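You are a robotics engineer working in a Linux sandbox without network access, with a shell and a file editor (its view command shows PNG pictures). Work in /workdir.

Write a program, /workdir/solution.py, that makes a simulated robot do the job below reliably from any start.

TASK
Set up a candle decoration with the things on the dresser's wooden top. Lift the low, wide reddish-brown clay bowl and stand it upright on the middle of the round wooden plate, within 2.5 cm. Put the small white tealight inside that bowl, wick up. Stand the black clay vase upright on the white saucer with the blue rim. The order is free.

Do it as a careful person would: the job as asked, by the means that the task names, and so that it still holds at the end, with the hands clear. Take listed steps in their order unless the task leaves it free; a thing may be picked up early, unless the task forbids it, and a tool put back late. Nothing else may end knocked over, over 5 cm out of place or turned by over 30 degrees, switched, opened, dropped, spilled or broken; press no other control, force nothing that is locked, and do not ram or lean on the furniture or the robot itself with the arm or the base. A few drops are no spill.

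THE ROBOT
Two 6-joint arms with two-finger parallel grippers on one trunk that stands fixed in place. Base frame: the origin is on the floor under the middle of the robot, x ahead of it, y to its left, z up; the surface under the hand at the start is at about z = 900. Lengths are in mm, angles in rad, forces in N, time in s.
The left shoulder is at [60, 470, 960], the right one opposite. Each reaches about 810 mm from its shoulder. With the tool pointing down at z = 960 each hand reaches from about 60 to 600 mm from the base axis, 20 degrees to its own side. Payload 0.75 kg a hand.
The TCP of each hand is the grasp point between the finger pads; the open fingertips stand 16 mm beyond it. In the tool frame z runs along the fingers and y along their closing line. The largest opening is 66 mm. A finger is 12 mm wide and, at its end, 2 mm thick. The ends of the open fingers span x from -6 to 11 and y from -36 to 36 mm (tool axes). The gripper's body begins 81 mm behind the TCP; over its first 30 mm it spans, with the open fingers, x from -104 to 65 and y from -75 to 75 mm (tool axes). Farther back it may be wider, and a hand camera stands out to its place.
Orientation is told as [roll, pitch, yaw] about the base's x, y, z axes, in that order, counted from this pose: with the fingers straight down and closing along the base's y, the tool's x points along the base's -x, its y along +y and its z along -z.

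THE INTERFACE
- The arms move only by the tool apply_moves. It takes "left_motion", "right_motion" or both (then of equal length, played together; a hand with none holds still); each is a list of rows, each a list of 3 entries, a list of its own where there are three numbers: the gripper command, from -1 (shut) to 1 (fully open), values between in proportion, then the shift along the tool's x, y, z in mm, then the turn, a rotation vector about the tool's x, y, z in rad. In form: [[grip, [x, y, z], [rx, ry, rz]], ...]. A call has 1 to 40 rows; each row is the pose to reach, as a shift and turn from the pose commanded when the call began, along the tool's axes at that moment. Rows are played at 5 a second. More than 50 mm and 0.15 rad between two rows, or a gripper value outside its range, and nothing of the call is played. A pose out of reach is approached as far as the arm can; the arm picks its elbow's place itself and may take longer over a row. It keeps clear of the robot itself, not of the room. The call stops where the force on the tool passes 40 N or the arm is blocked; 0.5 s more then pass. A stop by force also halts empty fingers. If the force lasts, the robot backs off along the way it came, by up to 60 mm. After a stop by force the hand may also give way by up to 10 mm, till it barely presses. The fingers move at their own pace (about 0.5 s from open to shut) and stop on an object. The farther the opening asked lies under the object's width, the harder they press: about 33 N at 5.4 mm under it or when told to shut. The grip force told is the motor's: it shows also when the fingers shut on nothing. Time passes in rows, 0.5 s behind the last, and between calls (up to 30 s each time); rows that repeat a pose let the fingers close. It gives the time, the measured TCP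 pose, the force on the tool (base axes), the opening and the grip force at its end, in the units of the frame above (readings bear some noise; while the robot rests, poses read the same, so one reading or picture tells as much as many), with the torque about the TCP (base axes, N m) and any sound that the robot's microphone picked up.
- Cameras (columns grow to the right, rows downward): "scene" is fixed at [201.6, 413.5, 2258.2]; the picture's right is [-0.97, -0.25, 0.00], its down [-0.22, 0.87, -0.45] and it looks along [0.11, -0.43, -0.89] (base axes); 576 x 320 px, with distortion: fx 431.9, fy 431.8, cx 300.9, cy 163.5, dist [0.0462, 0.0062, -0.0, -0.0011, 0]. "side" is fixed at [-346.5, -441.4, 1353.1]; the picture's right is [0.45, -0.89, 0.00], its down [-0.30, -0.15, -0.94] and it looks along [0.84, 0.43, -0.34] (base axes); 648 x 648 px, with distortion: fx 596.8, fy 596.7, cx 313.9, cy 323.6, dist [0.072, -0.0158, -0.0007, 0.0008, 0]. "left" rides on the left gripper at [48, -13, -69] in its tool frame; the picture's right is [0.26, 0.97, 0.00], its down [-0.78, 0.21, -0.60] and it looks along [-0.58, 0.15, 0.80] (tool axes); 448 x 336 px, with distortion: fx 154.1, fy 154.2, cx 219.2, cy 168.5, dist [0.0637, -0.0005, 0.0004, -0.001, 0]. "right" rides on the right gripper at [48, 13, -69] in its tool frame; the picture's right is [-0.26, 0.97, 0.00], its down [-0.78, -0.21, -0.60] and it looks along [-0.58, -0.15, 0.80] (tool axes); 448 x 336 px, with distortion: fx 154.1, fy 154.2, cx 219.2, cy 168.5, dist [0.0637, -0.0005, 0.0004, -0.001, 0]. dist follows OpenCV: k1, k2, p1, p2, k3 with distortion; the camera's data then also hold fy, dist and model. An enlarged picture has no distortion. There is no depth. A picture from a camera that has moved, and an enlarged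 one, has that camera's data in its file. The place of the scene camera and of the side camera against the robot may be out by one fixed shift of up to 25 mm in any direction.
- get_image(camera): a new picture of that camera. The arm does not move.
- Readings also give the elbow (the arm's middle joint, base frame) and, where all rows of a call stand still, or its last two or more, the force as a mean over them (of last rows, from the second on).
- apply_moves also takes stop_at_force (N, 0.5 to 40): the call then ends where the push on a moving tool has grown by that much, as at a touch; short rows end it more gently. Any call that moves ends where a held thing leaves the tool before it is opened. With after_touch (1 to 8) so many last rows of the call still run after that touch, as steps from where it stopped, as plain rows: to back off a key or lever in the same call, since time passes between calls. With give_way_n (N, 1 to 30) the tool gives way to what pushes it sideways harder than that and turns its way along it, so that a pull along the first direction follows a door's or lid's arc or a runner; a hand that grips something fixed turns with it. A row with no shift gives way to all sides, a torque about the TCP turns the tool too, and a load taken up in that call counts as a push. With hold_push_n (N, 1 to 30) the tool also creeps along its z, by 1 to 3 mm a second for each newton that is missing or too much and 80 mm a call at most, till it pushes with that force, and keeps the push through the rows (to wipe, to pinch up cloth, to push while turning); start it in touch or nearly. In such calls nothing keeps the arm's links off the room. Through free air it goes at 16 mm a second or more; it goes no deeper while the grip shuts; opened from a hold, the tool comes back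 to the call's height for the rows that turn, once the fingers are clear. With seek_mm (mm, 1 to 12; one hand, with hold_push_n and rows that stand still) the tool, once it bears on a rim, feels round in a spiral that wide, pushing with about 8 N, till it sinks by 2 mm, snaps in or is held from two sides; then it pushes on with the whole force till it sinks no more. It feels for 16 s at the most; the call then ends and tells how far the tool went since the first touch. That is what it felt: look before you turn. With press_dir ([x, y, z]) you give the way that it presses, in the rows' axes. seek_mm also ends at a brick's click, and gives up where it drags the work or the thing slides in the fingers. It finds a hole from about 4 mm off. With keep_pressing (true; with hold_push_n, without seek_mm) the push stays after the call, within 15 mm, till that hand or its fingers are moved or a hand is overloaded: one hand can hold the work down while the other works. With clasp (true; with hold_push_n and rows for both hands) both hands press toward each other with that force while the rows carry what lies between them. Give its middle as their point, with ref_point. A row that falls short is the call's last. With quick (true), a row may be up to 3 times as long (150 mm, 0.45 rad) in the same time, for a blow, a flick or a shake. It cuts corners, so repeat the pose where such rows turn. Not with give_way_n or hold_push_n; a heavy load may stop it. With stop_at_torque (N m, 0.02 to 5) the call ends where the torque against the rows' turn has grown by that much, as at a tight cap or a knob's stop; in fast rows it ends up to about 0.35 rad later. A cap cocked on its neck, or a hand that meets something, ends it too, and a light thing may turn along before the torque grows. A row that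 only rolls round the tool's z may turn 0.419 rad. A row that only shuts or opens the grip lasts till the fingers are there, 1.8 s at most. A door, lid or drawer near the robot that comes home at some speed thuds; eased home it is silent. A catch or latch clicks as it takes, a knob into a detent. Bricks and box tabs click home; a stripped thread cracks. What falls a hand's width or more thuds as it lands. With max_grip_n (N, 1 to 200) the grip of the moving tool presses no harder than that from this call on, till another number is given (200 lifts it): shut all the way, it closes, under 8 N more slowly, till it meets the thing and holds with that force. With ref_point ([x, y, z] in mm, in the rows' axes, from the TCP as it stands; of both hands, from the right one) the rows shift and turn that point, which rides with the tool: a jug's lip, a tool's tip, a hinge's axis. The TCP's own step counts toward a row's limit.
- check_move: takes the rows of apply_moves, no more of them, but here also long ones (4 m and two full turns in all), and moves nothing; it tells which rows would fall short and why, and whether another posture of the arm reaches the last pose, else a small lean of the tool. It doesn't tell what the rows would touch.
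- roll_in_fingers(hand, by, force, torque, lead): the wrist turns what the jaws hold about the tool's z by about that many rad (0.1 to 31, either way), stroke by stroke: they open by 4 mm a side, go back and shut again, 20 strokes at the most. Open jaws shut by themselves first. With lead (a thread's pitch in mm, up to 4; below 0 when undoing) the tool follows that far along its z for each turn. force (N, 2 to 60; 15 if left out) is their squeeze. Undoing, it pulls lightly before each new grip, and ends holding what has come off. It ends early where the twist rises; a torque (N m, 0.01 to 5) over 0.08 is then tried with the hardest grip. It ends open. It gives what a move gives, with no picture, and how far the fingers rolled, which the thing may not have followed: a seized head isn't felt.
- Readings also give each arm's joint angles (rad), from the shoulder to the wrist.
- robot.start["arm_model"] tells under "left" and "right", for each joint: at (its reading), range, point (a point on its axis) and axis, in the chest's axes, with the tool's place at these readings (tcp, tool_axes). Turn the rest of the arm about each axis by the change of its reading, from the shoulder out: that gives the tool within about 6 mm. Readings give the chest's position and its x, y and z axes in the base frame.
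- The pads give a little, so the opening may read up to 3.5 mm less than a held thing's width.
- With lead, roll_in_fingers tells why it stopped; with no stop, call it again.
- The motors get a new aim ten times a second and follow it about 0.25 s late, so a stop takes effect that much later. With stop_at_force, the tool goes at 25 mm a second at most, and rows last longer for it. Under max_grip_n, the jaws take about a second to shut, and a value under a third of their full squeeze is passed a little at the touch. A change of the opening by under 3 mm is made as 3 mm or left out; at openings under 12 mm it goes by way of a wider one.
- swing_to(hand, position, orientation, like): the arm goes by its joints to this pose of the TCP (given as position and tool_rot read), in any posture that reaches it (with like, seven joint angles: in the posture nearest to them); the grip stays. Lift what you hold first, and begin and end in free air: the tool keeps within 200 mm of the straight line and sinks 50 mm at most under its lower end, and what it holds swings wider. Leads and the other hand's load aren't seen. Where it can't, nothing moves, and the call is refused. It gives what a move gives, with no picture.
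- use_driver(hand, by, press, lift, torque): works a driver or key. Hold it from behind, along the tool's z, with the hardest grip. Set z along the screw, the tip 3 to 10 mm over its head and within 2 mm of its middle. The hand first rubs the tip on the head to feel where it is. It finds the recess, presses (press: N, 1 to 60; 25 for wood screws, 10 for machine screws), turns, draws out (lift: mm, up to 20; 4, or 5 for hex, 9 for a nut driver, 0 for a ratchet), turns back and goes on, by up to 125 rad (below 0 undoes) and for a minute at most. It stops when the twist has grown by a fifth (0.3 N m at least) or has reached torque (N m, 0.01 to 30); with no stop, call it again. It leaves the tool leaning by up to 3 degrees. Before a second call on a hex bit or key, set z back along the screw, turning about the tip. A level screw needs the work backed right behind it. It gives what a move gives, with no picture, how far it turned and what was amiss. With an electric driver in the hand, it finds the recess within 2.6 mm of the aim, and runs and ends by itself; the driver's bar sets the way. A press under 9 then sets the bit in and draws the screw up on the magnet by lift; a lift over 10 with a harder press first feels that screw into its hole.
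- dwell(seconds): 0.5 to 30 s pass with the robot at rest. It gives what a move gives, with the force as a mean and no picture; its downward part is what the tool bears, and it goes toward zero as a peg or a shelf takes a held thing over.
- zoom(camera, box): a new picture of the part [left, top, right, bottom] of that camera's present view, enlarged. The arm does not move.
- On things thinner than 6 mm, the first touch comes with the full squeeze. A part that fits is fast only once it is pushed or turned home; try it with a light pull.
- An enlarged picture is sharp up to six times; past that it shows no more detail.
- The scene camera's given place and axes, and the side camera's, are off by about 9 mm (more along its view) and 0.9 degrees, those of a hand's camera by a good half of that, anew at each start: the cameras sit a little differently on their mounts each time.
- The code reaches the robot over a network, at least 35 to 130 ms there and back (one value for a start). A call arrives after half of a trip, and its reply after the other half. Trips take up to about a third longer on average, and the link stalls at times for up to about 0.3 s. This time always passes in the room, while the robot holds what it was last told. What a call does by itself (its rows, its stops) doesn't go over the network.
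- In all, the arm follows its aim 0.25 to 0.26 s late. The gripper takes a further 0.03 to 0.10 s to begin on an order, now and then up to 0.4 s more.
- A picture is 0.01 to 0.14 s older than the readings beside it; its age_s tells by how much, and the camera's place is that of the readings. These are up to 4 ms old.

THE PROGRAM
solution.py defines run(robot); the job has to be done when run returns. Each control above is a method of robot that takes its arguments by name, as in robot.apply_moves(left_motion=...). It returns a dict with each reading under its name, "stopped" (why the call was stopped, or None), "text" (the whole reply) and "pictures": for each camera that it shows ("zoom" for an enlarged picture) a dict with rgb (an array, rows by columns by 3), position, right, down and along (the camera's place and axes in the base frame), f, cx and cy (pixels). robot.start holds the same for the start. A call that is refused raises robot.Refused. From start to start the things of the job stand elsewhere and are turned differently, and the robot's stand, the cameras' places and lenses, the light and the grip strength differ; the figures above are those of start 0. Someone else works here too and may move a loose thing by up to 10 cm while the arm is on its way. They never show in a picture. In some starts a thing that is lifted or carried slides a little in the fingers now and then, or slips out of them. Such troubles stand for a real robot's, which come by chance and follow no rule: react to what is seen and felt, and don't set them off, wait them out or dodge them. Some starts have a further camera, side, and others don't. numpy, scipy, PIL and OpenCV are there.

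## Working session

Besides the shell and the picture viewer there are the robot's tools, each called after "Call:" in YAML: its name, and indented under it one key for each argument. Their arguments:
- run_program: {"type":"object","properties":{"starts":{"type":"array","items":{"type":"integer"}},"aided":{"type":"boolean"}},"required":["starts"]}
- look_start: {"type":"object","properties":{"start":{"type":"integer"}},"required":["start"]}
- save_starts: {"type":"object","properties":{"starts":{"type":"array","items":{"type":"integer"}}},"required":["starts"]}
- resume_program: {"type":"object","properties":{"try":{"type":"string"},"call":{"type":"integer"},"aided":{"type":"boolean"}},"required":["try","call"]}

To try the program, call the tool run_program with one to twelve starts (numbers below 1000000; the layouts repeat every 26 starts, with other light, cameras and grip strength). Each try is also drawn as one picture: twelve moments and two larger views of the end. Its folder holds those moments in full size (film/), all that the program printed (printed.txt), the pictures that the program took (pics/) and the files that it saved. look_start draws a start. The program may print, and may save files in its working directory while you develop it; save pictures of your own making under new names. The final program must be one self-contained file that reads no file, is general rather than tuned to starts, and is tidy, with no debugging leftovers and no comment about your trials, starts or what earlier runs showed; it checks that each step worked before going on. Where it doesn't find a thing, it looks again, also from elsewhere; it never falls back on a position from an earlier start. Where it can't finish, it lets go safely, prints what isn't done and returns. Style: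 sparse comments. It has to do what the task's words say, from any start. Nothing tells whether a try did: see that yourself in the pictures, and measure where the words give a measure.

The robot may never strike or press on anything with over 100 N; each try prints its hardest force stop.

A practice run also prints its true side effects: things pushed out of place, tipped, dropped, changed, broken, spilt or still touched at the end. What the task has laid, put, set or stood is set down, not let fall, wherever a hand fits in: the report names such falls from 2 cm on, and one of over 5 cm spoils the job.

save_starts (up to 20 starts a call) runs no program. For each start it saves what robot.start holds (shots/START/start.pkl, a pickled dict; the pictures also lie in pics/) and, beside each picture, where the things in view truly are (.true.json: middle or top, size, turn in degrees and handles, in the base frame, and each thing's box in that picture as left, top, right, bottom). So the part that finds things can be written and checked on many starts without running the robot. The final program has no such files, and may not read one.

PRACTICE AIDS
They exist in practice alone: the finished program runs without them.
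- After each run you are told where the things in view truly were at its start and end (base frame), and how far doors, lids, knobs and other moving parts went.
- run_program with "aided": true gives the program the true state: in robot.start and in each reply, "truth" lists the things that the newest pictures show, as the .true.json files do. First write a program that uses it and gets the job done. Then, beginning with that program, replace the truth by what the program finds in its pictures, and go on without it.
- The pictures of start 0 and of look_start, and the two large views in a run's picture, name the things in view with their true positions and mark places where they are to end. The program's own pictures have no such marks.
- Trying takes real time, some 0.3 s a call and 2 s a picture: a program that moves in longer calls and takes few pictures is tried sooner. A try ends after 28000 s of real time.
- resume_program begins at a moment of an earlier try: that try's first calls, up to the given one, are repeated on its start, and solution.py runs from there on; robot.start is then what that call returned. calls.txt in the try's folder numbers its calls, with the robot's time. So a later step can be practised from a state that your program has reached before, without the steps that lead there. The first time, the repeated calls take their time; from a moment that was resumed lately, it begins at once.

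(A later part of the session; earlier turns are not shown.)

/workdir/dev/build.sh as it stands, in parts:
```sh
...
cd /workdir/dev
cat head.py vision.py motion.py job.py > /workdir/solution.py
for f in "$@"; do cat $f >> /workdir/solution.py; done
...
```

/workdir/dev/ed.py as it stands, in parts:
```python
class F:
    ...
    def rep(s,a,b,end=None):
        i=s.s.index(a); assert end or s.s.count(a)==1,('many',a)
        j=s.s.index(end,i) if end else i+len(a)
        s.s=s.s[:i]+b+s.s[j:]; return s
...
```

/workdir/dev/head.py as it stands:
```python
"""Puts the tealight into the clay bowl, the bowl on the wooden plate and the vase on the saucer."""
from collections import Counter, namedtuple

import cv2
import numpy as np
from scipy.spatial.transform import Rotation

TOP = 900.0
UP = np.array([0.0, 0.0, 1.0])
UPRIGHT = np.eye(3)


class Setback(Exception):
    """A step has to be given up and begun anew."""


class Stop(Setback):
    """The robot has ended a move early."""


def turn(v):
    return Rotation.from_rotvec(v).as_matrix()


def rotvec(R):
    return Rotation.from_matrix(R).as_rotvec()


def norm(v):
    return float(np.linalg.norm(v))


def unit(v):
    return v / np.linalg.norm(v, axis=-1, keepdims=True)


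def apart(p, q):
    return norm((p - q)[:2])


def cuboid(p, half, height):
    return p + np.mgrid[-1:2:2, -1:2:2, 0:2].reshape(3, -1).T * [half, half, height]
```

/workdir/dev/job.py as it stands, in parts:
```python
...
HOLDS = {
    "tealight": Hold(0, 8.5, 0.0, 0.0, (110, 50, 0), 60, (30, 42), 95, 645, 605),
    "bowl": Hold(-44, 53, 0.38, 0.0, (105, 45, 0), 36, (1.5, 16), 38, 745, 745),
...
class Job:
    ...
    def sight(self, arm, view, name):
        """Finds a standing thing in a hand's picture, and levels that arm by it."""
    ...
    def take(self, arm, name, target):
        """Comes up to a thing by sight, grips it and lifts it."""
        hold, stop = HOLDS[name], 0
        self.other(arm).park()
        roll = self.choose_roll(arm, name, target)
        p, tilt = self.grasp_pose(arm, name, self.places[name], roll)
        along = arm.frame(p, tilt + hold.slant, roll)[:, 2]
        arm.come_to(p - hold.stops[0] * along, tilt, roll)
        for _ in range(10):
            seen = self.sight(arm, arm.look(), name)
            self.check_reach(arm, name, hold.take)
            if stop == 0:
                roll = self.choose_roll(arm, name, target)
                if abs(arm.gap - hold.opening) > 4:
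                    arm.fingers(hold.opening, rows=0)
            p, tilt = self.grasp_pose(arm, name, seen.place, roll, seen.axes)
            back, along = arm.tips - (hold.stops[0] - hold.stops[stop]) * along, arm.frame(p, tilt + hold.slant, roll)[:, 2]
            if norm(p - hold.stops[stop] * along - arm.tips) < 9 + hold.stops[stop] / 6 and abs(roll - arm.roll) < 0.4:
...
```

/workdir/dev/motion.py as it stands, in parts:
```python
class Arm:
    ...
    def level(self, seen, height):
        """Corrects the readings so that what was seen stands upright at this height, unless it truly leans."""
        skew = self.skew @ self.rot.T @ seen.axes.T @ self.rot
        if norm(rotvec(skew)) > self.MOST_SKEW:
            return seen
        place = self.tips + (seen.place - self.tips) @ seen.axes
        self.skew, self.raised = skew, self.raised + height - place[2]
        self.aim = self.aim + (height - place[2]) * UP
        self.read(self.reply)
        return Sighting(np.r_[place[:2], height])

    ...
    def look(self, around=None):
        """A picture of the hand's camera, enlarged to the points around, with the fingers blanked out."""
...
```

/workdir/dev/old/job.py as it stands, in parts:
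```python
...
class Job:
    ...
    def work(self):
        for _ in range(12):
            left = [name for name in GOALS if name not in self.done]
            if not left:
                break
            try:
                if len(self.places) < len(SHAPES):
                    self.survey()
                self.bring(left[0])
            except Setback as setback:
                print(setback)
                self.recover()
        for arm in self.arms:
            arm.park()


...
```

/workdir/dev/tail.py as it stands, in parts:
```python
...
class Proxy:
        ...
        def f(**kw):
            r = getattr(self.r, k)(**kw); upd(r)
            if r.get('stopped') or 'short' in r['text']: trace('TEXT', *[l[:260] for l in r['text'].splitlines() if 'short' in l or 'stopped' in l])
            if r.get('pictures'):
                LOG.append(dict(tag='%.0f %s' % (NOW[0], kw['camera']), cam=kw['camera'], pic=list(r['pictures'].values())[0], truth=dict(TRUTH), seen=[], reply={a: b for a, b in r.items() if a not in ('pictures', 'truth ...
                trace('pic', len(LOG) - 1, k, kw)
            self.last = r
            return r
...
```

```bash
cd /workdir && cat dev/tail.py; cat dev/sum.sh dev/tr.sh
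```

```text
import pickle, traceback
np.set_printoptions(precision=1, suppress=True, linewidth=200)
LOG, TRUTH, NOW = [], {}, [0.0]
LONG = {'clay bowl': 'bowl', 'black clay vase': 'vase', 'wooden plate': 'plate', 'tealight': 'tealight', 'saucer': 'saucer'}
OUT = open('trace.txt', 'w')
def trace(*a):
    print('%6.1f' % NOW[0], *a, file=OUT, flush=True)
def upd(r):
    NOW[0] = r.get('time', NOW[0])
    for t in r.get('truth', []):
        if t['name'] in LONG and 'centre' in t:
            n = LONG[t['name']]; s = (t['centre'], t['tilt'], t['foot_top_z'])
            if n not in TRUTH or norm(np.subtract(TRUTH[n][0], s[0])) > 1.5 or abs(TRUTH[n][1] - s[1]) > 1: trace('      true', n, *s)
            TRUTH[n] = s
class Proxy:
    def __init__(self, robot):
        self.r, self.start, self.Refused = robot, robot.start, robot.Refused; upd(robot.start)
    def __getattr__(self, k):
        def f(**kw):
            r = getattr(self.r, k)(**kw); upd(r)
            if r.get('stopped') or 'short' in r['text']: trace('TEXT', *[l[:260] for l in r['text'].splitlines() if 'short' in l or 'stopped' in l])
            if r.get('pictures'):
                LOG.append(dict(tag='%.0f %s' % (NOW[0], kw['camera']), cam=kw['camera'], pic=list(r['pictures'].values())[0], truth=dict(TRUTH), seen=[], reply={a: b for a, b in r.items() if a not in ('pictures', 'truth', 'text')}))
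                trace('pic', len(LOG) - 1, k, kw)
            self.last = r
            return r
        return f
def patch(cls, name, after):
    old = getattr(cls, name)
    def new(self, *a, **k):
        r = old(self, *a, **k); after(self, r, *a, **k); return r
    setattr(cls, name, new)
def _seen(view, r, shape, *a, **k):
    n = ([m for m in SHAPES if SHAPES[m] is shape] + ['tealight'])[0]; t = TRUTH.get(n)
    LOG[-1]['seen'].append((n, r.place.copy(), r.axes.copy(), r.score, (view.project(r.debug[0]), *r.debug[1:]), view.eye.copy(), view.axes.copy())); LOG[-1]['cam_pose'] = view.eye.copy(), view.axes.copy()
    trace('   seen', n, r.place, 'lean', np.degrees(rotvec(r.axes))[:2], 'shown %.2f fit %.2f score %.2f' % (r.shown, r.fitting, r.score), 'err', r.place - np.r_[t[0][:2], t[2][0]] if t else '')
_fit, _find = View.fit, View.find
def _find2(self, *a, **k):
    View.fit = _fit
    try: return _find(self, *a, **k)
    finally: View.fit = _fit2
View.find = _find2
patch(View, 'find', _seen); patch(View, 'fit', _seen); _fit2 = View.fit
patch(Arm, 'move', lambda a, r, *x, **k: trace('go', a.side[0], a.aim, 'tilt %.0f roll %.0f w %.0f' % (np.degrees(a.least_tilt(a.aim, a.tilt, a.roll)), np.degrees(a.roll), norm(a.wrist(a.tips, a.rot))), 'miss', a.aim - a.tips, 'F %.0f' % norm(a.reply[a.side + '_contact_force']), 'gap', a.gap, 'learnt', np.round(1e3 * a.learnt[[0, 2]]).astype(int).tolist(), 'way', r.astype(int).tolist(), 'missed', np.round(1e3 * (a.joints(a.aim, a.attitude(a.aim, a.tilt, a.roll)) - a.q)).astype(int).tolist(), 'q', np.round(a.q, 2).tolist(), a.load and a.load.name))
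patch(Arm, 'touch_down', lambda a, r, low: trace('touch', a.side[0], a.tips, 'lowest %.1f' % low, 'F', np.round(a.reply[a.side + '_contact_force'])))
patch(Arm, 'fingers', lambda a, r, g, **k: trace('fingers', a.side[0], round(g, 1), '->', a.gap, a.robot.last[a.side + '_finger_force'], 'miss', a.aim - a.tips))
patch(Arm, 'calibrate', lambda a, r, v: trace('mount', a.side, a.mount[0], round(a.mount_score, 2)))
def before(cls, name):
    old = getattr(cls, name)
    def new(self, *a, **k):
        trace('##', name, *[getattr(x, 'side', x) for x in a if not isinstance(x, (Sighting, View))]); return old(self, *a, **k)
    setattr(cls, name, new)
for _n in ('survey', 'take', 'put_down', 'put_in_bowl', 'stand', 'set_down', 'recover'): before(Job, _n)
patch(Arm, 'level', lambda a, r, s, h: trace('      level' if r is not s else '      LEANS', a.side[0], r.place, 'skew', np.degrees(rotvec(a.skew)), 'raised %.1f' % a.raised))
_look = Arm.look
def _look2(self, *a):
    v = _look(self, *a); LOG[-1].update(hidden=np.packbits(np.isnan(v.logs[..., 0])), tips=self.tips.copy(), rot=self.rot.copy(), gap=self.gap, pose0=(v.eye.copy(), v.axes.copy()), load=self.load and self.load.name); return v
Arm.look = _look2
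class Abort(BaseException): pass
MAX_SETBACKS, MAX_TIME, COUNT = 4, 520, [0]
_recover = Job.recover
def _recover2(self):
    COUNT[0] += 1
    if COUNT[0] >= MAX_SETBACKS or NOW[0] > MAX_TIME: raise Abort
    _recover(self)
Job.recover = _recover2
_init = Setback.__init__
Setback.__init__ = lambda self, *a: (trace('SETBACK', *a), _init(self, *a))[1]
_work = Job.work
def _work2(self):
    try: _work(self)
    except Exception: trace(traceback.format_exc()); print(traceback.format_exc()[-600:]); raise Abort
Job.work = _work2
patch(Job, 'survey', lambda j, r: trace('SURVEYED', sorted(j.done), {n: np.round(p).astype(int).tolist() for n, p in j.places.items()}))
_run = run
def run(robot):
    try: (EXPERIMENT if 'EXPERIMENT' in globals() else _run)(Proxy(robot))
    except Abort: print('aborted')
    except Exception: trace(traceback.format_exc()); print(traceback.format_exc()[-600:])
    finally: pickle.dump(LOG, open('log.pkl', 'wb')); print('end', NOW[0])
#!/bin/bash
# sum.sh RUN : setbacks + outcome per start
for d in /workdir/runs/$1_start*; do echo "== ${d##*/}"; grep -E "SETBACK|Error" $d/trace.txt | sed -E 's/ +/ /g; s/the commanded pose.*//; s/arm was held up: stopped//' | cut -c1-110; grep SURVEYED $d/trace.txt | tail -1 | cut -c1-50; done
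#!/bin/bash
# tr.sh RUN t0 t1 [regex]
awk -v a=$2 -v b=$3 '$1+0>=a && $1+0<=b' /workdir/runs/$1/trace.txt | grep -E "${4:-.}" | sed -E 's/ learnt.*//; s/ +/ /g; s/\[ /[/g; s/get_image //; s/.camera.: //; s/ shown / sh /; s/ score / sc /' | cut -c1-170
```

```bash
cd /workdir && for s in 28 29 30; do echo "== $s"; n=$(grep -n SETBACK runs/020_start$s/trace.txt | head -1 | cut -d: -f1); sed -n "$((n-14)),$((n+8))p" runs/020_start$s/trace.txt | sed -E 's/ learnt.*//; s/ +/ /g; s/\[ /[/g; s/get_image //; s/.camera.: //' | cut -c1-150; done
```

```text
== 28
 30.7 go l [456.6 161.4 1018.5] tilt 1 roll -45 w 575 miss [1. 0.4 0.3] F 23 gap 60.1
 30.7 pic 4 {'left'}
 30.7 seen tealight [456.7 161.2 898.5] lean [1.2 -1.1] shown 1.00 fit 1.00 score 1.00 err [3.7 -9.8 -1.5]
 30.7 level l [454.4 158.7 900. ] skew [3.2 2.1 0. ] raised 1.2
 33.7 go l [454.4 158.7 958.5] tilt 0 roll -45 w 551 miss [0.8 0.5 -2.5] F 14 gap 60.1
 33.7 pic 5 {'left'}
 33.7 seen tealight [454.3 162.9 898.6] lean [0.1 -0.5] shown 1.00 fit 1.00 score 1.00 err [1.3 -8.1 -1.4]
 33.7 level l [453.8 162.8 900. ] skew [3.2 2.5 0. ] raised 2.5
 35.4 true tealight [458.0, 120.0, 908.0] 0 [900.0, 916.0]
 35.4 go l [453.8 162.8 908.5] tilt 0 roll -45 w 530 miss [-0.1 3.1 -11. ] F 25 gap 58.8
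 36.1 go l [453.8 162.8 908.5] tilt 0 roll -45 w 530 miss [-0.1 2.9 -10.9] F 18 gap 59.2
 36.9 go l [453.8 162.8 908.5] tilt 0 roll -45 w 530 miss [-0.1 2.9 -10.9] F 29 gap 59.4
 38.9 true tealight [458.0, 124.0, 908.0] 0 [900.0, 916.0]
 38.9 fingers l 0 -> 0.0 17.3 miss [-0. 2.4 -11.1]
 38.9 SETBACK the tealight is not in the fingers
 38.9 ## recover
 40.7 fingers l 30 -> 30.2 0.1 miss [0.4 2. -9.6]
 43.0 go l [452.7 162.1 978.1] tilt 0 roll -45 w 553 miss [1.2 -1.4 11.2] F 14 gap 30.2
 47.8 go l [233.1 334.3 1125. ] tilt 0 roll -45 w 437 miss [0.1 0.1 4. ] F 15 gap 30.2
 50.8 go l [190. 470.1 1125. ] tilt 0 roll 0 w 402 miss [0.1 -0.6 2. ] F 13 gap 30.2
 51.7 fingers l 66.0 -> 65.9 0.2 miss [-0.2 -1. 2.3]
 51.7 ## survey
 51.7 pic 6 zoom {'scene', 'box': [29, 16, 576, 320]}
== 29
 26.7 pic 3 {'left'}
 26.7 mount left [46.8 -17. -92.3] 0.98
 26.7 seen tealight [432.5 72.7 903.4] lean [0.8 -0.9] shown 1.00 fit 1.00 score 1.00 err [4.5 4.7 3.4]
 26.7 level l [430.7 71.2 900. ] skew [1.1 -0.3 -0.3] raised -3.3
 28.0 fingers l 60 -> 59.8 0.1 miss [-0.4 -1.2 1.3]
 29.6 true tealight [430.0, 65.0, 908.0] 0 [900.0, 916.0]
 29.6 go l [430.7 71.2 958.5] tilt 4 roll 15 w 574 miss [1. -0.4 -0.7] F 4 gap 59.8
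 29.6 true tealight [434.0, 57.0, 908.0] 0 [900.0, 916.0]
 29.6 pic 4 {'left'}
 29.6 seen tealight [430.2 64.5 900.3] lean [-0.3 -0.1] shown 1.00 fit 1.00 score 1.00 err [-3.8 7.5 0.3]
 29.6 level l [430.1 64.8 900. ] skew [1.1 0. -0.3] raised -3.6
 32.0 true tealight [473.0, -8.0, 908.0] 0 [900.0, 916.0]
 32.0 go l [430.1 64.8 908.5] tilt 0 roll 15 w 574 miss [-0.4 -1.5 -1.6] F 10 gap 59.8
 34.0 fingers l 0 -> 0.0 26.2 miss [-0.5 -1.8 -1.1]
 34.0 SETBACK the tealight is not in the fingers
 34.0 ## recover
 35.8 fingers l 30 -> 30.3 0.1 miss [-0.5 -1.7 -1.4]
 37.8 go l [430.2 66.7 969.9] tilt 6 roll 15 w 575 miss [0.1 0.4 -5. ] F 18 gap 30.3
 45.6 go l [208.7 307.9 1125. ] tilt 0 roll 15 w 445 miss [-0.3 2.5 0.1] F 14 gap 30.3
 49.0 go l [189.9 469.9 1125. ] tilt 0 roll 0 w 403 miss [0.5 1.1 -0. ] F 12 gap 30.3
 49.9 fingers l 66.0 -> 66.0 0.0 miss [1. 0.5 0.4]
 49.9 ## survey
 49.9 pic 5 zoom {'scene', 'box': [0, 0, 576, 320]}
== 30
 18.3 ## take left tealight [425.4 227.9 900. ]
 23.0 go l [177.4 283.7 1125. ] tilt 0 roll 0 w 441 miss [0.2 -0.2 1.5] F 13 gap 65.9
 29.8 go l [337. 30.6 1018.5] tilt 5 roll 0 w 574 miss [-0. -2.2 2.8] F 20 gap 65.9
 29.8 pic 3 {'left'}
 29.8 seen tealight [325.3 9.5 898.6] lean [0. -0.5] shown 1.00 fit 1.00 score 1.00 err [4.3 2.5 -1.4]
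 29.8 level l [324.3 9.5 900. ] skew [0.4 0.2 -0. ] raised 1.3
 31.2 fingers l 60 -> 59.9 0.0 miss [-0.6 -1.4 2.7]
 33.8 go l [324.3 9.5 958.5] tilt 0 roll 0 w 573 miss [-0.9 -0.6 2.3] F 5 gap 59.9
 33.8 pic 4 {'left'}
 33.8 seen tealight [323.5 7.4 898.5] lean [0.5 -0.4] shown 1.00 fit 1.00 score 1.00 err [2.5 0.4 -1.5]
 33.8 level l [323.1 6.9 900. ] skew [1.1 -0. -0. ] raised 2.8
 35.5 true tealight [406.0, 6.0, 908.0] 0 [900.0, 916.0]
 35.5 go l [323.1 6.9 908.5] tilt 0 roll 0 w 559 miss [-0.2 -0. -1.7] F 9 gap 59.9
 37.8 fingers l 0 -> 0.0 26.2 miss [0.2 -0.7 -1.2]
 37.8 SETBACK the tealight is not in the fingers
 37.8 ## recover
 39.5 fingers l 30 -> 30.0 0.1 miss [-0.2 -0. -1.9]
 42.0 go l [323.1 7.1 970.4] tilt 2 roll 0 w 577 miss [-0.3 1.9 -6.2] F 5 gap 30.0
 49.8 go l [168.8 278.5 1125. ] tilt 0 roll 0 w 440 miss [0.6 0.8 -0.7] F 13 gap 30.0
 53.4 go l [190.1 469.8 1125. ] tilt 0 roll 0 w 401 miss [1.1 -0.4 2. ] F 6 gap 30.0
 54.4 fingers l 66.0 -> 65.9 0.1 miss [0.9 0.6 2.2]
 54.4 ## survey
 54.4 pic 5 zoom {'scene', 'box': [107, 72, 554, 320]}
```

```bash
cd /workdir/dev && python - <<'E'
from ed import F
with F('motion.py') as f:
    f.rep("if norm(rotvec(skew)) > self.MOST_SKEW:", "if norm(rotvec(skew)) > self.MOST_SKEW and seen.lean > 0.07:")
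with F('job.py') as f:
    f.rep("0.0, 0.0, (110, 50, 0), 60", "0.0, 0.0, (110, 50, 14, 0), 60")
    f.rep("        for _ in range(10):\n            seen = self.sight(arm, arm.look(), name)", "        for _ in range(12):\n            seen = self.sight(arm, arm.look(), name)")
E
cat > final.sh <<'E'
#!/bin/bash
cd /workdir/dev
{ cat head.py; echo; cat vision.py motion.py job.py; } | grep -v '\.debug' > /workdir/solution.py
python -m py_compile /workdir/solution.py && wc -l /workdir/solution.py
E
chmod +x final.sh; ./build.sh tail.py && timeout 550 python mock.py | tail -4
```

```text
1085 /workdir/solution.py
22 3 [0, 1, 2] 166s 24p put_i-lt stand-lb stand-rv | -wrist=-585() cab=17(take-lb l tips [ 452.  187. 1027.] pt [ 455.  185. 1278.] cabx 465) -leanb=-14(take-lb)
23 3 [0, 1, 2] 171s 24p put_i-lt stand-rb stand-rv | -leanb=-14(take-rb)
24 3 [0, 1, 1] 160s 24p put_i-lt stand-lb stand-rv | -leant=-13(take-lt) -leanb=-14(take-lb)
25 3 [0, 1, 2] 157s 24p put_i-lt stand-lb stand-rv | -leanb=-14(take-lb)
```

Call:
run_program:
  starts: [33,34,36,37,38,39]
  aided: true

```text
start 33: the program ran to its end; ended at 234 s after 135 calls; force stops 0; side effects: none; picture: runs/021_start33/film.png
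truly, at the start (base frame, mm): clay bowl middle [463.0, 164.0, 934.0], turned 72.0 degrees; wooden plate middle [572.0, -50.0, 908.0], turned -90.0 degrees; tealight middle [356.0, 128.0, 908.0], turned 159.0 degrees; clay bowl top [463.0, 164.0, 905.0], turned 72.0 degrees; black clay vase middle [562.0, -310.0, 993.0], turned -90.0 degrees; saucer middle [365.0, -83.0, 908.0], turned 17.0 degrees; felt polishing block middle [512.0, 370.0, 917.0], turned -90.0 degrees; coin middle [432.0, -350.0, 901.0], turned -90.0 degrees; clay jug middle [564.0, 105.0, 1394.0], turned -90.0 degrees; spare mate gourd middle [548.0, -118.0, 1363.0], turned -90.0 degrees; spare mate gourd middle [545.0, -17.0, 1363.0], turned -89.0 degrees; coin middle [452.0, -385.0, 901.0], turned -90.0 degrees; coin middle [432.0, -420.0, 901.0], turned -90.0 degrees; dresser top drawer middle [447.0, -60.0, 747.0], slid to 0.0 (shut 0.0, open 310.0); radio tuning knob middle [559.0, 508.0, 956.0], turned to 0.0 degrees (shut 0.0, open 270.0); coin middle [452.0, -455.0, 901.0], turned -90.0 degrees
truly, at the end (base frame, mm): clay bowl middle [574.0, -52.0, 950.0], turned 11.0 degrees; wooden plate middle [572.0, -50.0, 908.0], turned -90.0 degrees; tealight middle [568.0, -52.0, 929.0], turned 30.0 degrees; clay bowl top [574.0, -52.0, 921.0], turned 11.0 degrees; black clay vase middle [362.0, -82.0, 997.0], turned -58.0 degrees; saucer middle [365.0, -83.0, 908.0], turned 17.0 degrees; coin middle [432.0, -420.0, 901.0], turned -90.0 degrees; coin middle [452.0, -455.0, 901.0], turned -90.0 degrees; coin middle [432.0, -350.0, 901.0], turned -90.0 degrees; coin middle [452.0, -385.0, 901.0], turned -90.0 degrees; felt polishing block middle [512.0, 370.0, 917.0], turned -90.0 degrees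; coffee cup middle [553.0, -506.0, 1345.0], turned -91.0 degrees; radio tuning knob middle [559.0, 508.0, 956.0], turned to 0.0 degrees (shut 0.0, open 270.0); radio volume knob middle [566.0, 554.0, 956.0], turned to 0.0 degrees (shut 0.0, open 270.0); button tin lid middle [608.0, -500.0, 1024.0], turned to -0.0 degrees (shut 0.0, open 100.0)
truly, parts that move: dresser top drawer slides from 0 (shut) to 310 (open) mm: 0 at the start, 0 to 0 on the way, 0 at the end; radio tuning knob turns from 0 (shut) to 270 (open) degrees: 0 at the start, 0 to 0 on the way, 0 at the end; radio volume knob turns from 0 (shut) to 270 (open) degrees: 0 at the start, 0 to 0 on the way, 0 at the end; button tin lid turns from 0 (shut) to 100 (open) degrees: -0 at the start, -0 to -0 on the way, -0 at the end; dresser third drawer slides from 0 (shut) to 310 (open) mm: 0 at the start, 0 to 0 on the way, 0 at the end; coin tin lid turns from 0 (shut) to 100 (open) degrees: -0 at the start, -0 to -0 on the way, -0 at the end
end 234.0

start 34: the program ran to its end; ended at 289 s after 155 calls; force stops 0; side effects: none; picture: runs/021_start34/film.png
truly, at the start (base frame, mm): clay bowl middle [495.0, 65.0, 934.0], turned -162.0 degrees; wooden plate middle [598.0, -157.0, 908.0], turned 88.0 degrees; tealight middle [313.0, 1.0, 908.0], turned -14.0 degrees; clay bowl top [495.0, 65.0, 905.0], turned -162.0 degrees; black clay vase middle [456.0, -425.0, 993.0], turned 165.0 degrees; saucer middle [370.0, -293.0, 908.0], turned -90.0 degrees; spare mate gourd middle [548.0, -118.0, 1363.0], turned -90.0 degrees; felt polishing block middle [450.0, 277.0, 917.0], turned -90.0 degrees; spare mate gourd middle [545.0, -17.0, 1363.0], turned -89.0 degrees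; coin middle [370.0, -443.0, 901.0], turned -90.0 degrees; coin middle [390.0, -478.0, 901.0], turned -90.0 degrees; clay jug middle [564.0, 105.0, 1394.0], turned -90.0 degrees; coin middle [370.0, -513.0, 901.0], turned -90.0 degrees; dresser top drawer middle [447.0, -60.0, 747.0], slid to 0.0 (shut 0.0, open 310.0); coin middle [390.0, -548.0, 901.0], turned -90.0 degrees; open tin of wax middle [610.0, 277.0, 911.0], turned -90.0 degrees
truly, at the end (base frame, mm): clay bowl middle [603.0, -159.0, 950.0], turned -177.0 degrees; wooden plate middle [598.0, -157.0, 908.0], turned 88.0 degrees; tealight middle [606.0, -157.0, 929.0], turned -5.0 degrees; clay bowl top [603.0, -159.0, 921.0], turned -177.0 degrees; black clay vase middle [360.0, -291.0, 997.0], turned -160.0 degrees; saucer middle [369.0, -293.0, 908.0], turned -90.0 degrees; coin middle [370.0, -443.0, 901.0], turned -90.0 degrees; coin middle [370.0, -513.0, 901.0], turned -90.0 degrees; coin middle [390.0, -478.0, 901.0], turned -90.0 degrees; coin middle [390.0, -548.0, 901.0], turned -90.0 degrees; radio tuning knob middle [497.0, 415.0, 956.0], turned to 0.0 degrees (shut 0.0, open 270.0); radio volume knob middle [504.0, 461.0, 956.0], turned to 0.0 degrees (shut 0.0, open 270.0); felt polishing block middle [450.0, 277.0, 917.0], turned -90.0 degrees; radio middle [562.0, 505.0, 996.0], turned -98.0 degrees; button tin lid middle [608.0, -500.0, 1024.0], turned to -0.0 degrees (shut 0.0, open 100.0); coffee cup middle [552.0, -620.0, 1345.0], turned -90.0 degrees
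truly, parts that move: dresser top drawer slides from 0 (shut) to 310 (open) mm: 0 at the start, 0 to 0 on the way, 0 at the end; radio tuning knob turns from 0 (shut) to 270 (open) degrees: 0 at the start, 0 to 0 on the way, 0 at the end; radio volume knob turns from 0 (shut) to 270 (open) degrees: 0 at the start, 0 to 0 on the way, 0 at the end; button tin lid turns from 0 (shut) to 100 (open) degrees: -0 at the start, -0 to -0 on the way, -0 at the end; dresser third drawer slides from 0 (shut) to 310 (open) mm: 0 at the start, 0 to 0 on the way, 0 at the end; coin tin lid turns from 0 (shut) to 100 (open) degrees: -0 at the start, -0 to -0 on the way, -0 at the end
end 287.4

start 36: the program ran to its end; ended at 274 s after 147 calls; force stops 0; side effects: none; picture: runs/021_start36/film.png
truly, at the start (base frame, mm): clay bowl middle [504.0, 82.0, 934.0], turned -119.0 degrees; wooden plate middle [560.0, -156.0, 908.0], turned -90.0 degrees; tealight middle [394.0, -182.0, 908.0], turned 25.0 degrees; clay bowl top [504.0, 82.0, 905.0], turned -119.0 degrees; black clay vase middle [516.0, -486.0, 993.0], turned 103.0 degrees; saucer middle [420.0, -306.0, 908.0], turned -90.0 degrees; radio volume knob middle [554.0, 448.0, 956.0], turned to 0.0 degrees (shut 0.0, open 270.0); radio tuning knob middle [547.0, 402.0, 956.0], turned to 0.0 degrees (shut 0.0, open 270.0); coin middle [420.0, -456.0, 901.0], turned -90.0 degrees; radio middle [612.0, 492.0, 996.0], turned -98.0 degrees; coin middle [440.0, -491.0, 901.0], turned -90.0 degrees; coin middle [420.0, -526.0, 901.0], turned -90.0 degrees; felt polishing block middle [500.0, 264.0, 917.0], turned -90.0 degrees; coin middle [440.0, -561.0, 901.0], turned -90.0 degrees; coffee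 cup middle [602.0, -390.0, 1345.0], turned -90.0 degrees; wine tumbler middle [606.0, 474.0, 1359.0], turned -72.0 degrees
truly, at the end (base frame, mm): clay bowl middle [561.0, -155.0, 950.0], turned -122.0 degrees; wooden plate middle [560.0, -156.0, 908.0], turned -90.0 degrees; tealight middle [563.0, -147.0, 929.0], turned 82.0 degrees; clay bowl top [561.0, -155.0, 921.0], turned -122.0 degrees; black clay vase middle [420.0, -309.0, 997.0], turned 130.0 degrees; saucer middle [420.0, -306.0, 908.0], turned -90.0 degrees; coin middle [420.0, -456.0, 901.0], turned -90.0 degrees; coin middle [420.0, -526.0, 901.0], turned -90.0 degrees; coin middle [440.0, -491.0, 901.0], turned -90.0 degrees; coin middle [440.0, -561.0, 901.0], turned -90.0 degrees; radio tuning knob middle [547.0, 402.0, 956.0], turned to 0.0 degrees (shut 0.0, open 270.0); radio volume knob middle [554.0, 448.0, 956.0], turned to 0.0 degrees (shut 0.0, open 270.0); felt polishing block middle [500.0, 264.0, 917.0], turned -90.0 degrees; radio middle [612.0, 492.0, 996.0], turned -98.0 degrees
truly, parts that move: radio volume knob turns from 0 (shut) to 270 (open) degrees: 0 at the start, 0 to 0 on the way, 0 at the end; radio tuning knob turns from 0 (shut) to 270 (open) degrees: 0 at the start, 0 to 0 on the way, 0 at the end; button tin lid turns from 0 (shut) to 100 (open) degrees: -0 at the start, -0 to -0 on the way, -0 at the end; dresser top drawer slides from 0 (shut) to 310 (open) mm: 0 at the start, 0 to 0 on the way, 0 at the end; dresser third drawer slides from 0 (shut) to 310 (open) mm: 0 at the start, 0 to 0 on the way, 0 at the end; coin tin lid turns from 0 (shut) to 100 (open) degrees: -0 at the start, -0 to -0 on the way, -0 at the end
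the right arm was held up: stopped in row 6 (right hand): the held thing left the tool; the commanded pose is now the measured one
end 273.6

start 37: the program ran to its end; ended at 221 s after 123 calls; force stops 0; side effects: none; picture: runs/021_start37/film.png
truly, at the start (base frame, mm): clay bowl middle [325.0, 108.0, 934.0], turned -153.0 degrees; wooden plate middle [579.0, -92.0, 908.0], turned -112.0 degrees; tealight middle [317.0, -136.0, 908.0], turned -31.0 degrees; clay bowl top [325.0, 108.0, 905.0], turned -153.0 degrees; black clay vase middle [493.0, -479.0, 993.0], turned 87.0 degrees; saucer middle [366.0, -390.0, 908.0], turned 2.0 degrees; radio volume knob middle [504.0, 418.0, 956.0], turned to 0.0 degrees (shut 0.0, open 270.0); radio tuning knob middle [497.0, 372.0, 956.0], turned to 0.0 degrees (shut 0.0, open 270.0); coffee cup middle [552.0, -340.0, 1345.0], turned -90.0 degrees; radio middle [562.0, 462.0, 996.0], turned -98.0 degrees; wine tumbler middle [556.0, 524.0, 1359.0], turned -72.0 degrees; coin middle [370.0, -486.0, 901.0], turned -90.0 degrees; coffee cup middle [553.0, -456.0, 1345.0], turned -91.0 degrees; coin middle [390.0, -521.0, 901.0], turned -90.0 degrees; felt polishing block middle [450.0, 234.0, 917.0], turned -90.0 degrees; coin middle [370.0, -556.0, 901.0], turned -90.0 degrees
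truly, at the end (base frame, mm): clay bowl middle [582.0, -94.0, 950.0], turned -175.0 degrees; wooden plate middle [579.0, -92.0, 908.0], turned -112.0 degrees; tealight middle [579.0, -86.0, 929.0], turned -29.0 degrees; clay bowl top [582.0, -94.0, 921.0], turned -175.0 degrees; black clay vase middle [360.0, -386.0, 997.0], turned 104.0 degrees; saucer middle [366.0, -390.0, 908.0], turned 2.0 degrees; coin middle [370.0, -486.0, 901.0], turned -90.0 degrees; coin middle [370.0, -556.0, 901.0], turned -90.0 degrees; coin middle [390.0, -521.0, 901.0], turned -90.0 degrees; coin middle [390.0, -591.0, 901.0], turned -90.0 degrees; radio volume knob middle [504.0, 418.0, 956.0], turned to 0.0 degrees (shut 0.0, open 270.0); radio tuning knob middle [497.0, 372.0, 956.0], turned to 0.0 degrees (shut 0.0, open 270.0); radio middle [562.0, 462.0, 996.0], turned -98.0 degrees; coffee cup middle [553.0, -456.0, 1345.0], turned -91.0 degrees; felt polishing block middle [450.0, 234.0, 917.0], turned -90.0 degrees; wine tumbler middle [556.0, 524.0, 1359.0], turned -72.0 degrees
truly, parts that move: radio volume knob turns from 0 (shut) to 270 (open) degrees: 0 at the start, 0 to 0 on the way, 0 at the end; radio tuning knob turns from 0 (shut) to 270 (open) degrees: 0 at the start, 0 to 0 on the way, 0 at the end; button tin lid turns from 0 (shut) to 100 (open) degrees: -0 at the start, -0 to -0 on the way, -0 at the end; dresser top drawer slides from 0 (shut) to 310 (open) mm: 0 at the start, 0 to 0 on the way, 0 at the end; coin tin lid turns from 0 (shut) to 100 (open) degrees: -0 at the start, -0 to -0 on the way, -0 at the end; sweet tin lid turns from 0 (shut) to 100 (open) degrees: -0 at the start, -0 to -0 on the way, -0 at the end
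end 221.1

start 38: the program ran to its end; ended at 166 s after 96 calls; force stops 0; side effects: none; picture: runs/021_start38/film.png
truly, at the start (base frame, mm): clay bowl middle [470.0, 198.0, 934.0], turned 41.0 degrees; wooden plate middle [596.0, -27.0, 908.0], turned 13.0 degrees; tealight middle [325.0, 117.0, 908.0], turned -124.0 degrees; clay bowl top [470.0, 198.0, 905.0], turned 41.0 degrees; black clay vase middle [493.0, -267.0, 993.0], turned 113.0 degrees; saucer middle [351.0, -250.0, 908.0], turned -179.0 degrees; radio volume knob middle [504.0, 548.0, 956.0], turned to 0.0 degrees (shut 0.0, open 270.0); radio middle [562.0, 592.0, 996.0], turned -98.0 degrees; radio tuning knob middle [497.0, 502.0, 956.0], turned to 0.0 degrees (shut 0.0, open 270.0); coin middle [370.0, -356.0, 901.0], turned -90.0 degrees; spare mate gourd middle [548.0, -68.0, 1363.0], turned -90.0 degrees; coin middle [390.0, -391.0, 901.0], turned -90.0 degrees; coin middle [370.0, -426.0, 901.0], turned -90.0 degrees; spare mate gourd middle [545.0, 33.0, 1363.0], turned -89.0 degrees; coffee cup middle [552.0, -340.0, 1345.0], turned -90.0 degrees; felt polishing block middle [450.0, 364.0, 917.0], turned -90.0 degrees
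truly, at the end (base frame, mm): clay bowl middle [587.0, -28.0, 950.0], turned 35.0 degrees; wooden plate middle [596.0, -27.0, 908.0], turned 13.0 degrees; tealight middle [596.0, -26.0, 929.0], turned -104.0 degrees; clay bowl top [587.0, -28.0, 921.0], turned 35.0 degrees; black clay vase middle [350.0, -249.0, 997.0], turned 126.0 degrees; saucer middle [351.0, -250.0, 908.0], turned -179.0 degrees; coin middle [370.0, -426.0, 901.0], turned -90.0 degrees; coin middle [390.0, -461.0, 901.0], turned -90.0 degrees; coin middle [370.0, -356.0, 901.0], turned -90.0 degrees; coin middle [390.0, -391.0, 901.0], turned -90.0 degrees; radio tuning knob middle [497.0, 502.0, 956.0], turned to 0.0 degrees (shut 0.0, open 270.0); felt polishing block middle [450.0, 364.0, 917.0], turned -90.0 degrees; radio volume knob middle [504.0, 548.0, 956.0], turned to 0.0 degrees (shut 0.0, open 270.0); coffee cup middle [553.0, -456.0, 1345.0], turned -91.0 degrees; radio middle [562.0, 592.0, 996.0], turned -98.0 degrees; coffee cup middle [552.0, -570.0, 1345.0], turned -90.0 degrees
truly, parts that move: radio volume knob turns from 0 (shut) to 270 (open) degrees: 0 at the start, 0 to 0 on the way, 0 at the end; radio tuning knob turns from 0 (shut) to 270 (open) degrees: 0 at the start, 0 to 0 on the way, 0 at the end; button tin lid turns from 0 (shut) to 100 (open) degrees: -0 at the start, -0 to -0 on the way, -0 at the end; dresser top drawer slides from 0 (shut) to 310 (open) mm: 0 at the start, 0 to 0 on the way, 0 at the end; dresser third drawer slides from 0 (shut) to 310 (open) mm: 0 at the start, 0 to 0 on the way, 0 at the end; coin tin lid turns from 0 (shut) to 100 (open) degrees: -0 at the start, -0 to -0 on the way, -0 at the end
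end 165.4

start 39: the program ran to its end; ended at 249 s after 135 calls; force stops 0; side effects: none; picture: runs/021_start39/film.png
truly, at the start (base frame, mm): clay bowl middle [461.0, 102.0, 934.0], turned -1.0 degrees; wooden plate middle [510.0, -93.0, 908.0], turned -90.0 degrees; tealight middle [297.0, 109.0, 908.0], turned -64.0 degrees; clay bowl top [461.0, 102.0, 905.0], turned -1.0 degrees; black clay vase middle [495.0, -340.0, 993.0], turned -86.0 degrees; saucer middle [367.0, -293.0, 908.0], turned 9.0 degrees; coin middle [370.0, -393.0, 901.0], turned -90.0 degrees; coin middle [390.0, -428.0, 901.0], turned -90.0 degrees; spare mate gourd middle [548.0, -118.0, 1363.0], turned -90.0 degrees; coin middle [370.0, -463.0, 901.0], turned -90.0 degrees; spare mate gourd middle [545.0, -17.0, 1363.0], turned -89.0 degrees; felt polishing block middle [450.0, 327.0, 917.0], turned -90.0 degrees; coffee cup middle [552.0, -390.0, 1345.0], turned -90.0 degrees; clay jug middle [564.0, 105.0, 1394.0], turned -90.0 degrees; coin middle [390.0, -498.0, 901.0], turned -90.0 degrees; dresser top drawer middle [447.0, -60.0, 747.0], slid to 0.0 (shut 0.0, open 310.0)
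truly, at the end (base frame, mm): clay bowl middle [513.0, -93.0, 950.0], turned 10.0 degrees; wooden plate middle [510.0, -93.0, 908.0], turned -90.0 degrees; tealight middle [517.0, -84.0, 929.0], turned -59.0 degrees; clay bowl top [513.0, -93.0, 921.0], turned 10.0 degrees; black clay vase middle [362.0, -287.0, 997.0], turned -90.0 degrees; saucer middle [367.0, -293.0, 908.0], turned 10.0 degrees; coin middle [370.0, -463.0, 901.0], turned -90.0 degrees; coin middle [370.0, -393.0, 901.0], turned -90.0 degrees; coin middle [390.0, -498.0, 901.0], turned -90.0 degrees; coin middle [390.0, -428.0, 901.0], turned -90.0 degrees; radio tuning knob middle [497.0, 465.0, 956.0], turned to 0.0 degrees (shut 0.0, open 270.0); radio volume knob middle [504.0, 511.0, 956.0], turned to 0.0 degrees (shut 0.0, open 270.0); felt polishing block middle [450.0, 327.0, 917.0], turned -90.0 degrees; radio middle [562.0, 555.0, 996.0], turned -98.0 degrees; coffee cup middle [553.0, -506.0, 1345.0], turned -91.0 degrees; coffee cup middle [552.0, -390.0, 1345.0], turned -90.0 degrees
truly, parts that move: dresser top drawer slides from 0 (shut) to 310 (open) mm: 0 at the start, 0 to 0 on the way, 0 at the end; radio tuning knob turns from 0 (shut) to 270 (open) degrees: 0 at the start, 0 to 0 on the way, 0 at the end; radio volume knob turns from 0 (shut) to 270 (open) degrees: 0 at the start, 0 to 0 on the way, 0 at the end; button tin lid turns from 0 (shut) to 100 (open) degrees: -0 at the start, -0 to -0 on the way, -0 at the end; dresser third drawer slides from 0 (shut) to 310 (open) mm: 0 at the start, 0 to 0 on the way, 0 at the end; coin tin lid turns from 0 (shut) to 100 (open) degrees: -0 at the start, -0 to -0 on the way, -0 at the end
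the right arm was held up: stopped in row 6 (right hand): the held thing left the tool; the commanded pose is now the measured one
the vase slid in the fingers
end 249.1
```

```bash
cd /workdir && dev/sum.sh 021; for s in 36 39; do echo "== $s"; for n in $(grep -n SETBACK runs/021_start$s/trace.txt | cut -d: -f1); do echo --; sed -n "$((n-9)),$((n+12))p" runs/021_start$s/trace.txt | sed -E 's/ learnt.*//; s/ +/ /g; s/\[ /[/g; s/get_image //; s/.camera.: //' | cut -c1-140; done; done
```

```text
== 021_start33
 234.0 SURVEYED ['bowl', 'tealight', 'vase'] {'sau
== 021_start34
 287.4 SURVEYED ['bowl', 'tealight', 'vase'] {'pla
== 021_start36
 140.1 SETBACK the right  in row 6 (right hand): the held thing left the tool; 
 273.6 SURVEYED ['bowl', 'tealight', 'vase'] {'pla
== 021_start37
 221.1 SURVEYED ['bowl', 'tealight', 'vase'] {'pla
== 021_start38
 165.4 SURVEYED ['bowl', 'tealight', 'vase'] {'pla
== 021_start39
 92.1 SETBACK the right  in row 6 (right hand): the held thing left the tool; 
 191.6 SETBACK the vase slid in the fingers
 249.1 SURVEYED ['bowl', 'tealight', 'vase'] {'pla
== 36
--
 131.4 seen bowl [506.4 77.7 899.2] lean [-0. 0.3] shown 0.75 fit 0.85 score 0.75 err [2.4 -4.3 -0.8]
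 131.4 level r [506.8 77.7 900. ] skew [-3.1 2.3 1.6] raised 5.0
 135.0 go r [479. 43.6 953. ] tilt 35 roll 90 w 575 miss [-0.4 0.5 1.5] F 22 gap 36.0
 137.1 true bowl [496.0, 89.0, 940.0] 13 [892.0, 989.0]
 137.1 true tealight [498.0, 101.0, 921.0] 13 [908.0, 935.0]
 137.1 fingers r 0 -> 4.0 32.4 miss [0.3 -0.1 1.1]
 139.3 true bowl [483.0, 67.0, 934.0] 0 [900.0, 967.0]
 139.3 true tealight [485.0, 78.0, 913.0] 0 [905.0, 921.0]
 139.3 TEXT stopped in row 6 (right hand): the held thing left the tool; the commanded pose is now the measured one
 140.1 SETBACK the right arm was held up: stopped in row 6 (right hand): the held thing left the tool; the commanded pose is now the measure
 140.1 ## recover
 141.9 fingers r 30 -> 30.2 0.0 miss [-0.8 -0.6 -1.2]
 146.5 go r [455.4 16.3 1047.6] tilt 39 roll 90 w 564 miss [-1.5 0.5 1.2] F 21 gap 30.2
 153.2 go r [198.7 -299.3 1125. ] tilt 39 roll 90 w 348 miss [1.4 -1.6 0.7] F 13 gap 30.2
 158.0 go r [189.9 -470. 1125. ] tilt 0 roll 0 w 404 miss [-0.6 0.2 -0.9] F 16 gap 30.2
 159.0 fingers r 66.0 -> 65.9 0.1 miss [-0.5 0.5 -1. ]
 159.0 ## survey
 159.0 pic 21 zoom {'scene', 'box': [88, 76, 527, 320]}
 159.0 seen vase [518.1 -492. 900. ] lean [-0.1 0.2] shown 1.00 fit 0.57 score 0.49 err [2.1 -6. 0. ]
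 159.0 seen vase [518.2 -491. 903.4] lean [-0.1 0.2] shown 1.00 fit 0.57 score 0.49 err [2.2 -5. 3.4]
 159.0 seen bowl [481.7 60.6 891. ] lean [-0.1 -0. ] shown 1.00 fit 0.81 score 0.81 err [-1.3 -6.4 -9. ]
 159.0 seen bowl [481.7 60.2 893.1] lean [-0.1 -0. ] shown 1.00 fit 0.81 score 0.81 err [-1.3 -6.8 -6.9]
== 39
--
 83.3 seen bowl [464.8 103.7 899. ] lean [0.1 -0.3] shown 0.83 fit 0.88 score 0.82 err [1.8 2.7 -1. ]
 83.3 level r [464.2 103.6 900. ] skew [-0.8 -1.5 -0.8] raised -3.2
 86.9 go r [438.9 67.6 953. ] tilt 32 roll 90 w 574 miss [0.7 0.8 0.9] F 25 gap 36.0
 89.1 true bowl [460.0, 104.0, 937.0] 6 [897.0, 977.0]
 89.1 true tealight [462.0, 100.0, 916.0] 6 [906.0, 926.0]
 89.1 fingers r 0 -> 7.8 33.0 miss [-0.3 1.1 0.3]
 91.4 true bowl [447.0, 73.0, 934.0] 0 [900.0, 967.0]
 91.4 true tealight [450.0, 84.0, 913.0] 0 [905.0, 921.0]
 91.4 TEXT stopped in row 6 (right hand): the held thing left the tool; the commanded pose is now the measured one
 92.1 SETBACK the right arm was held up: stopped in row 6 (right hand): the held thing left the tool; the commanded pose is now the measured
 92.1 ## recover
 93.9 fingers r 30 -> 29.9 0.1 miss [0.2 0.1 -1.8]
 98.0 go r [419.5 37.6 1057.6] tilt 36 roll 90 w 567 miss [1.4 -0.2 1.1] F 10 gap 29.9
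 104.8 go r [187.1 -290.3 1125. ] tilt 36 roll 90 w 356 miss [-0.9 -0.4 -0.5] F 12 gap 29.9
 109.8 go r [189.9 -469.8 1125. ] tilt 0 roll 0 w 405 miss [-0.8 -0.6 -2.4] F 12 gap 29.9
 110.7 fingers r 66.0 -> 66.0 0.1 miss [-0.8 -0.3 -2.6]
 110.7 ## survey
 110.7 pic 13 zoom {'scene', 'box': [78, 43, 576, 320]}
 110.7 seen vase [484.4 -354.9 904.9] lean [0. 0.1] shown 1.00 fit 1.00 score 1.00 err [-10.6 -14.9 4.9]
 110.7 seen vase [483.6 -354.9 907.7] lean [0. 0.1] shown 1.00 fit 1.00 score 1.00 err [-11.4 -14.9 7.7]
 110.7 seen bowl [438.2 60.4 907.3] lean [-0.1 -0.1] shown 1.00 fit 0.67 score 0.67 err [-8.8 -12.6 7.3]
 110.7 seen bowl [437.4 59.4 910.4] lean [-0.1 -0.1] shown 1.00 fit 0.69 score 0.69 err [-9.6 -13.6 10.4]
--
 185.1 true vase [493.0, -345.0, 998.0] 3 [902.0, 1094.0]
 185.1 go r [504.3 -335.4 1079.5] tilt 50 roll 0 w 400 miss [0. 0.3 3.4] F 17 gap 53.4
 185.1 ## set_down right 6 16
 185.8 true vase [493.0, -344.0, 994.0] 3 [898.0, 1090.0]
 186.5 touch r [505.5 -334.9 1072.2] lowest 1038.1 F [-10. -4. -2.]
 189.3 true vase [495.0, -348.0, 993.0] 1 [899.0, 1088.0]
 189.3 fingers r 66 -> 66.0 0.1 miss [-0.2 0.7 -0.4]
 191.6 true vase [492.0, -353.0, 993.0] 1 [900.0, 1087.0]
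 191.6 go r [433.3 -357. 1099.1] tilt 50 roll 0 w 364 miss [0.7 0.8 -1.4] F 14 gap 65.6
 191.6 SETBACK the vase slid in the fingers
 191.6 ## recover
 193.9 go r [270.5 -406.2 1125. ] tilt 50 roll 0 w 312 miss [1.5 -1.2 1. ] F 11 gap 65.6
 196.8 go r [189.9 -469.8 1125. ] tilt 0 roll 0 w 405 miss [-1. -1.1 -1.7] F 14 gap 65.6
 196.8 ## survey
 196.8 pic 22 zoom {'scene', 'box': [78, 43, 576, 320]}
 196.8 seen vase [482.3 -367.3 906.1] lean [0.1 0.1] shown 1.00 fit 1.00 score 1.00 err [-10.7 -15.3 6.1]
 196.8 seen vase [481.6 -367.2 908.5] lean [0.1 0.1] shown 1.00 fit 1.00 score 1.00 err [-11.4 -15.2 8.5]
 196.8 seen bowl [503.3 -106.4 916.8] lean [-0. -0.] shown 1.00 fit 0.72 score 0.72 err [-9.7 -13.4 0.8]
 196.8 seen bowl [506. -104.7 909.1] lean [0. -0.] shown 1.00 fit 0.69 score 0.69 err [-7. -11.7 -6.9]
 196.8 seen tealight [511.8 -95.8 920.6] lean [0.4 -3.6] shown 1.00 fit 1.00 score 1.00 err [-5.2 -11.8 -0.4]
 196.8 seen saucer [352.4 -307.4 914.6] lean [-0. -0.1] shown 1.00 fit 1.00 score 1.00 err [-14.6 -14.4 14.6]
 196.8 seen saucer [352. -307.5 916.5] lean [-0. -0.1] shown 1.00 fit 1.00 score 1.00 err [-15. -14.5 16.5]
```

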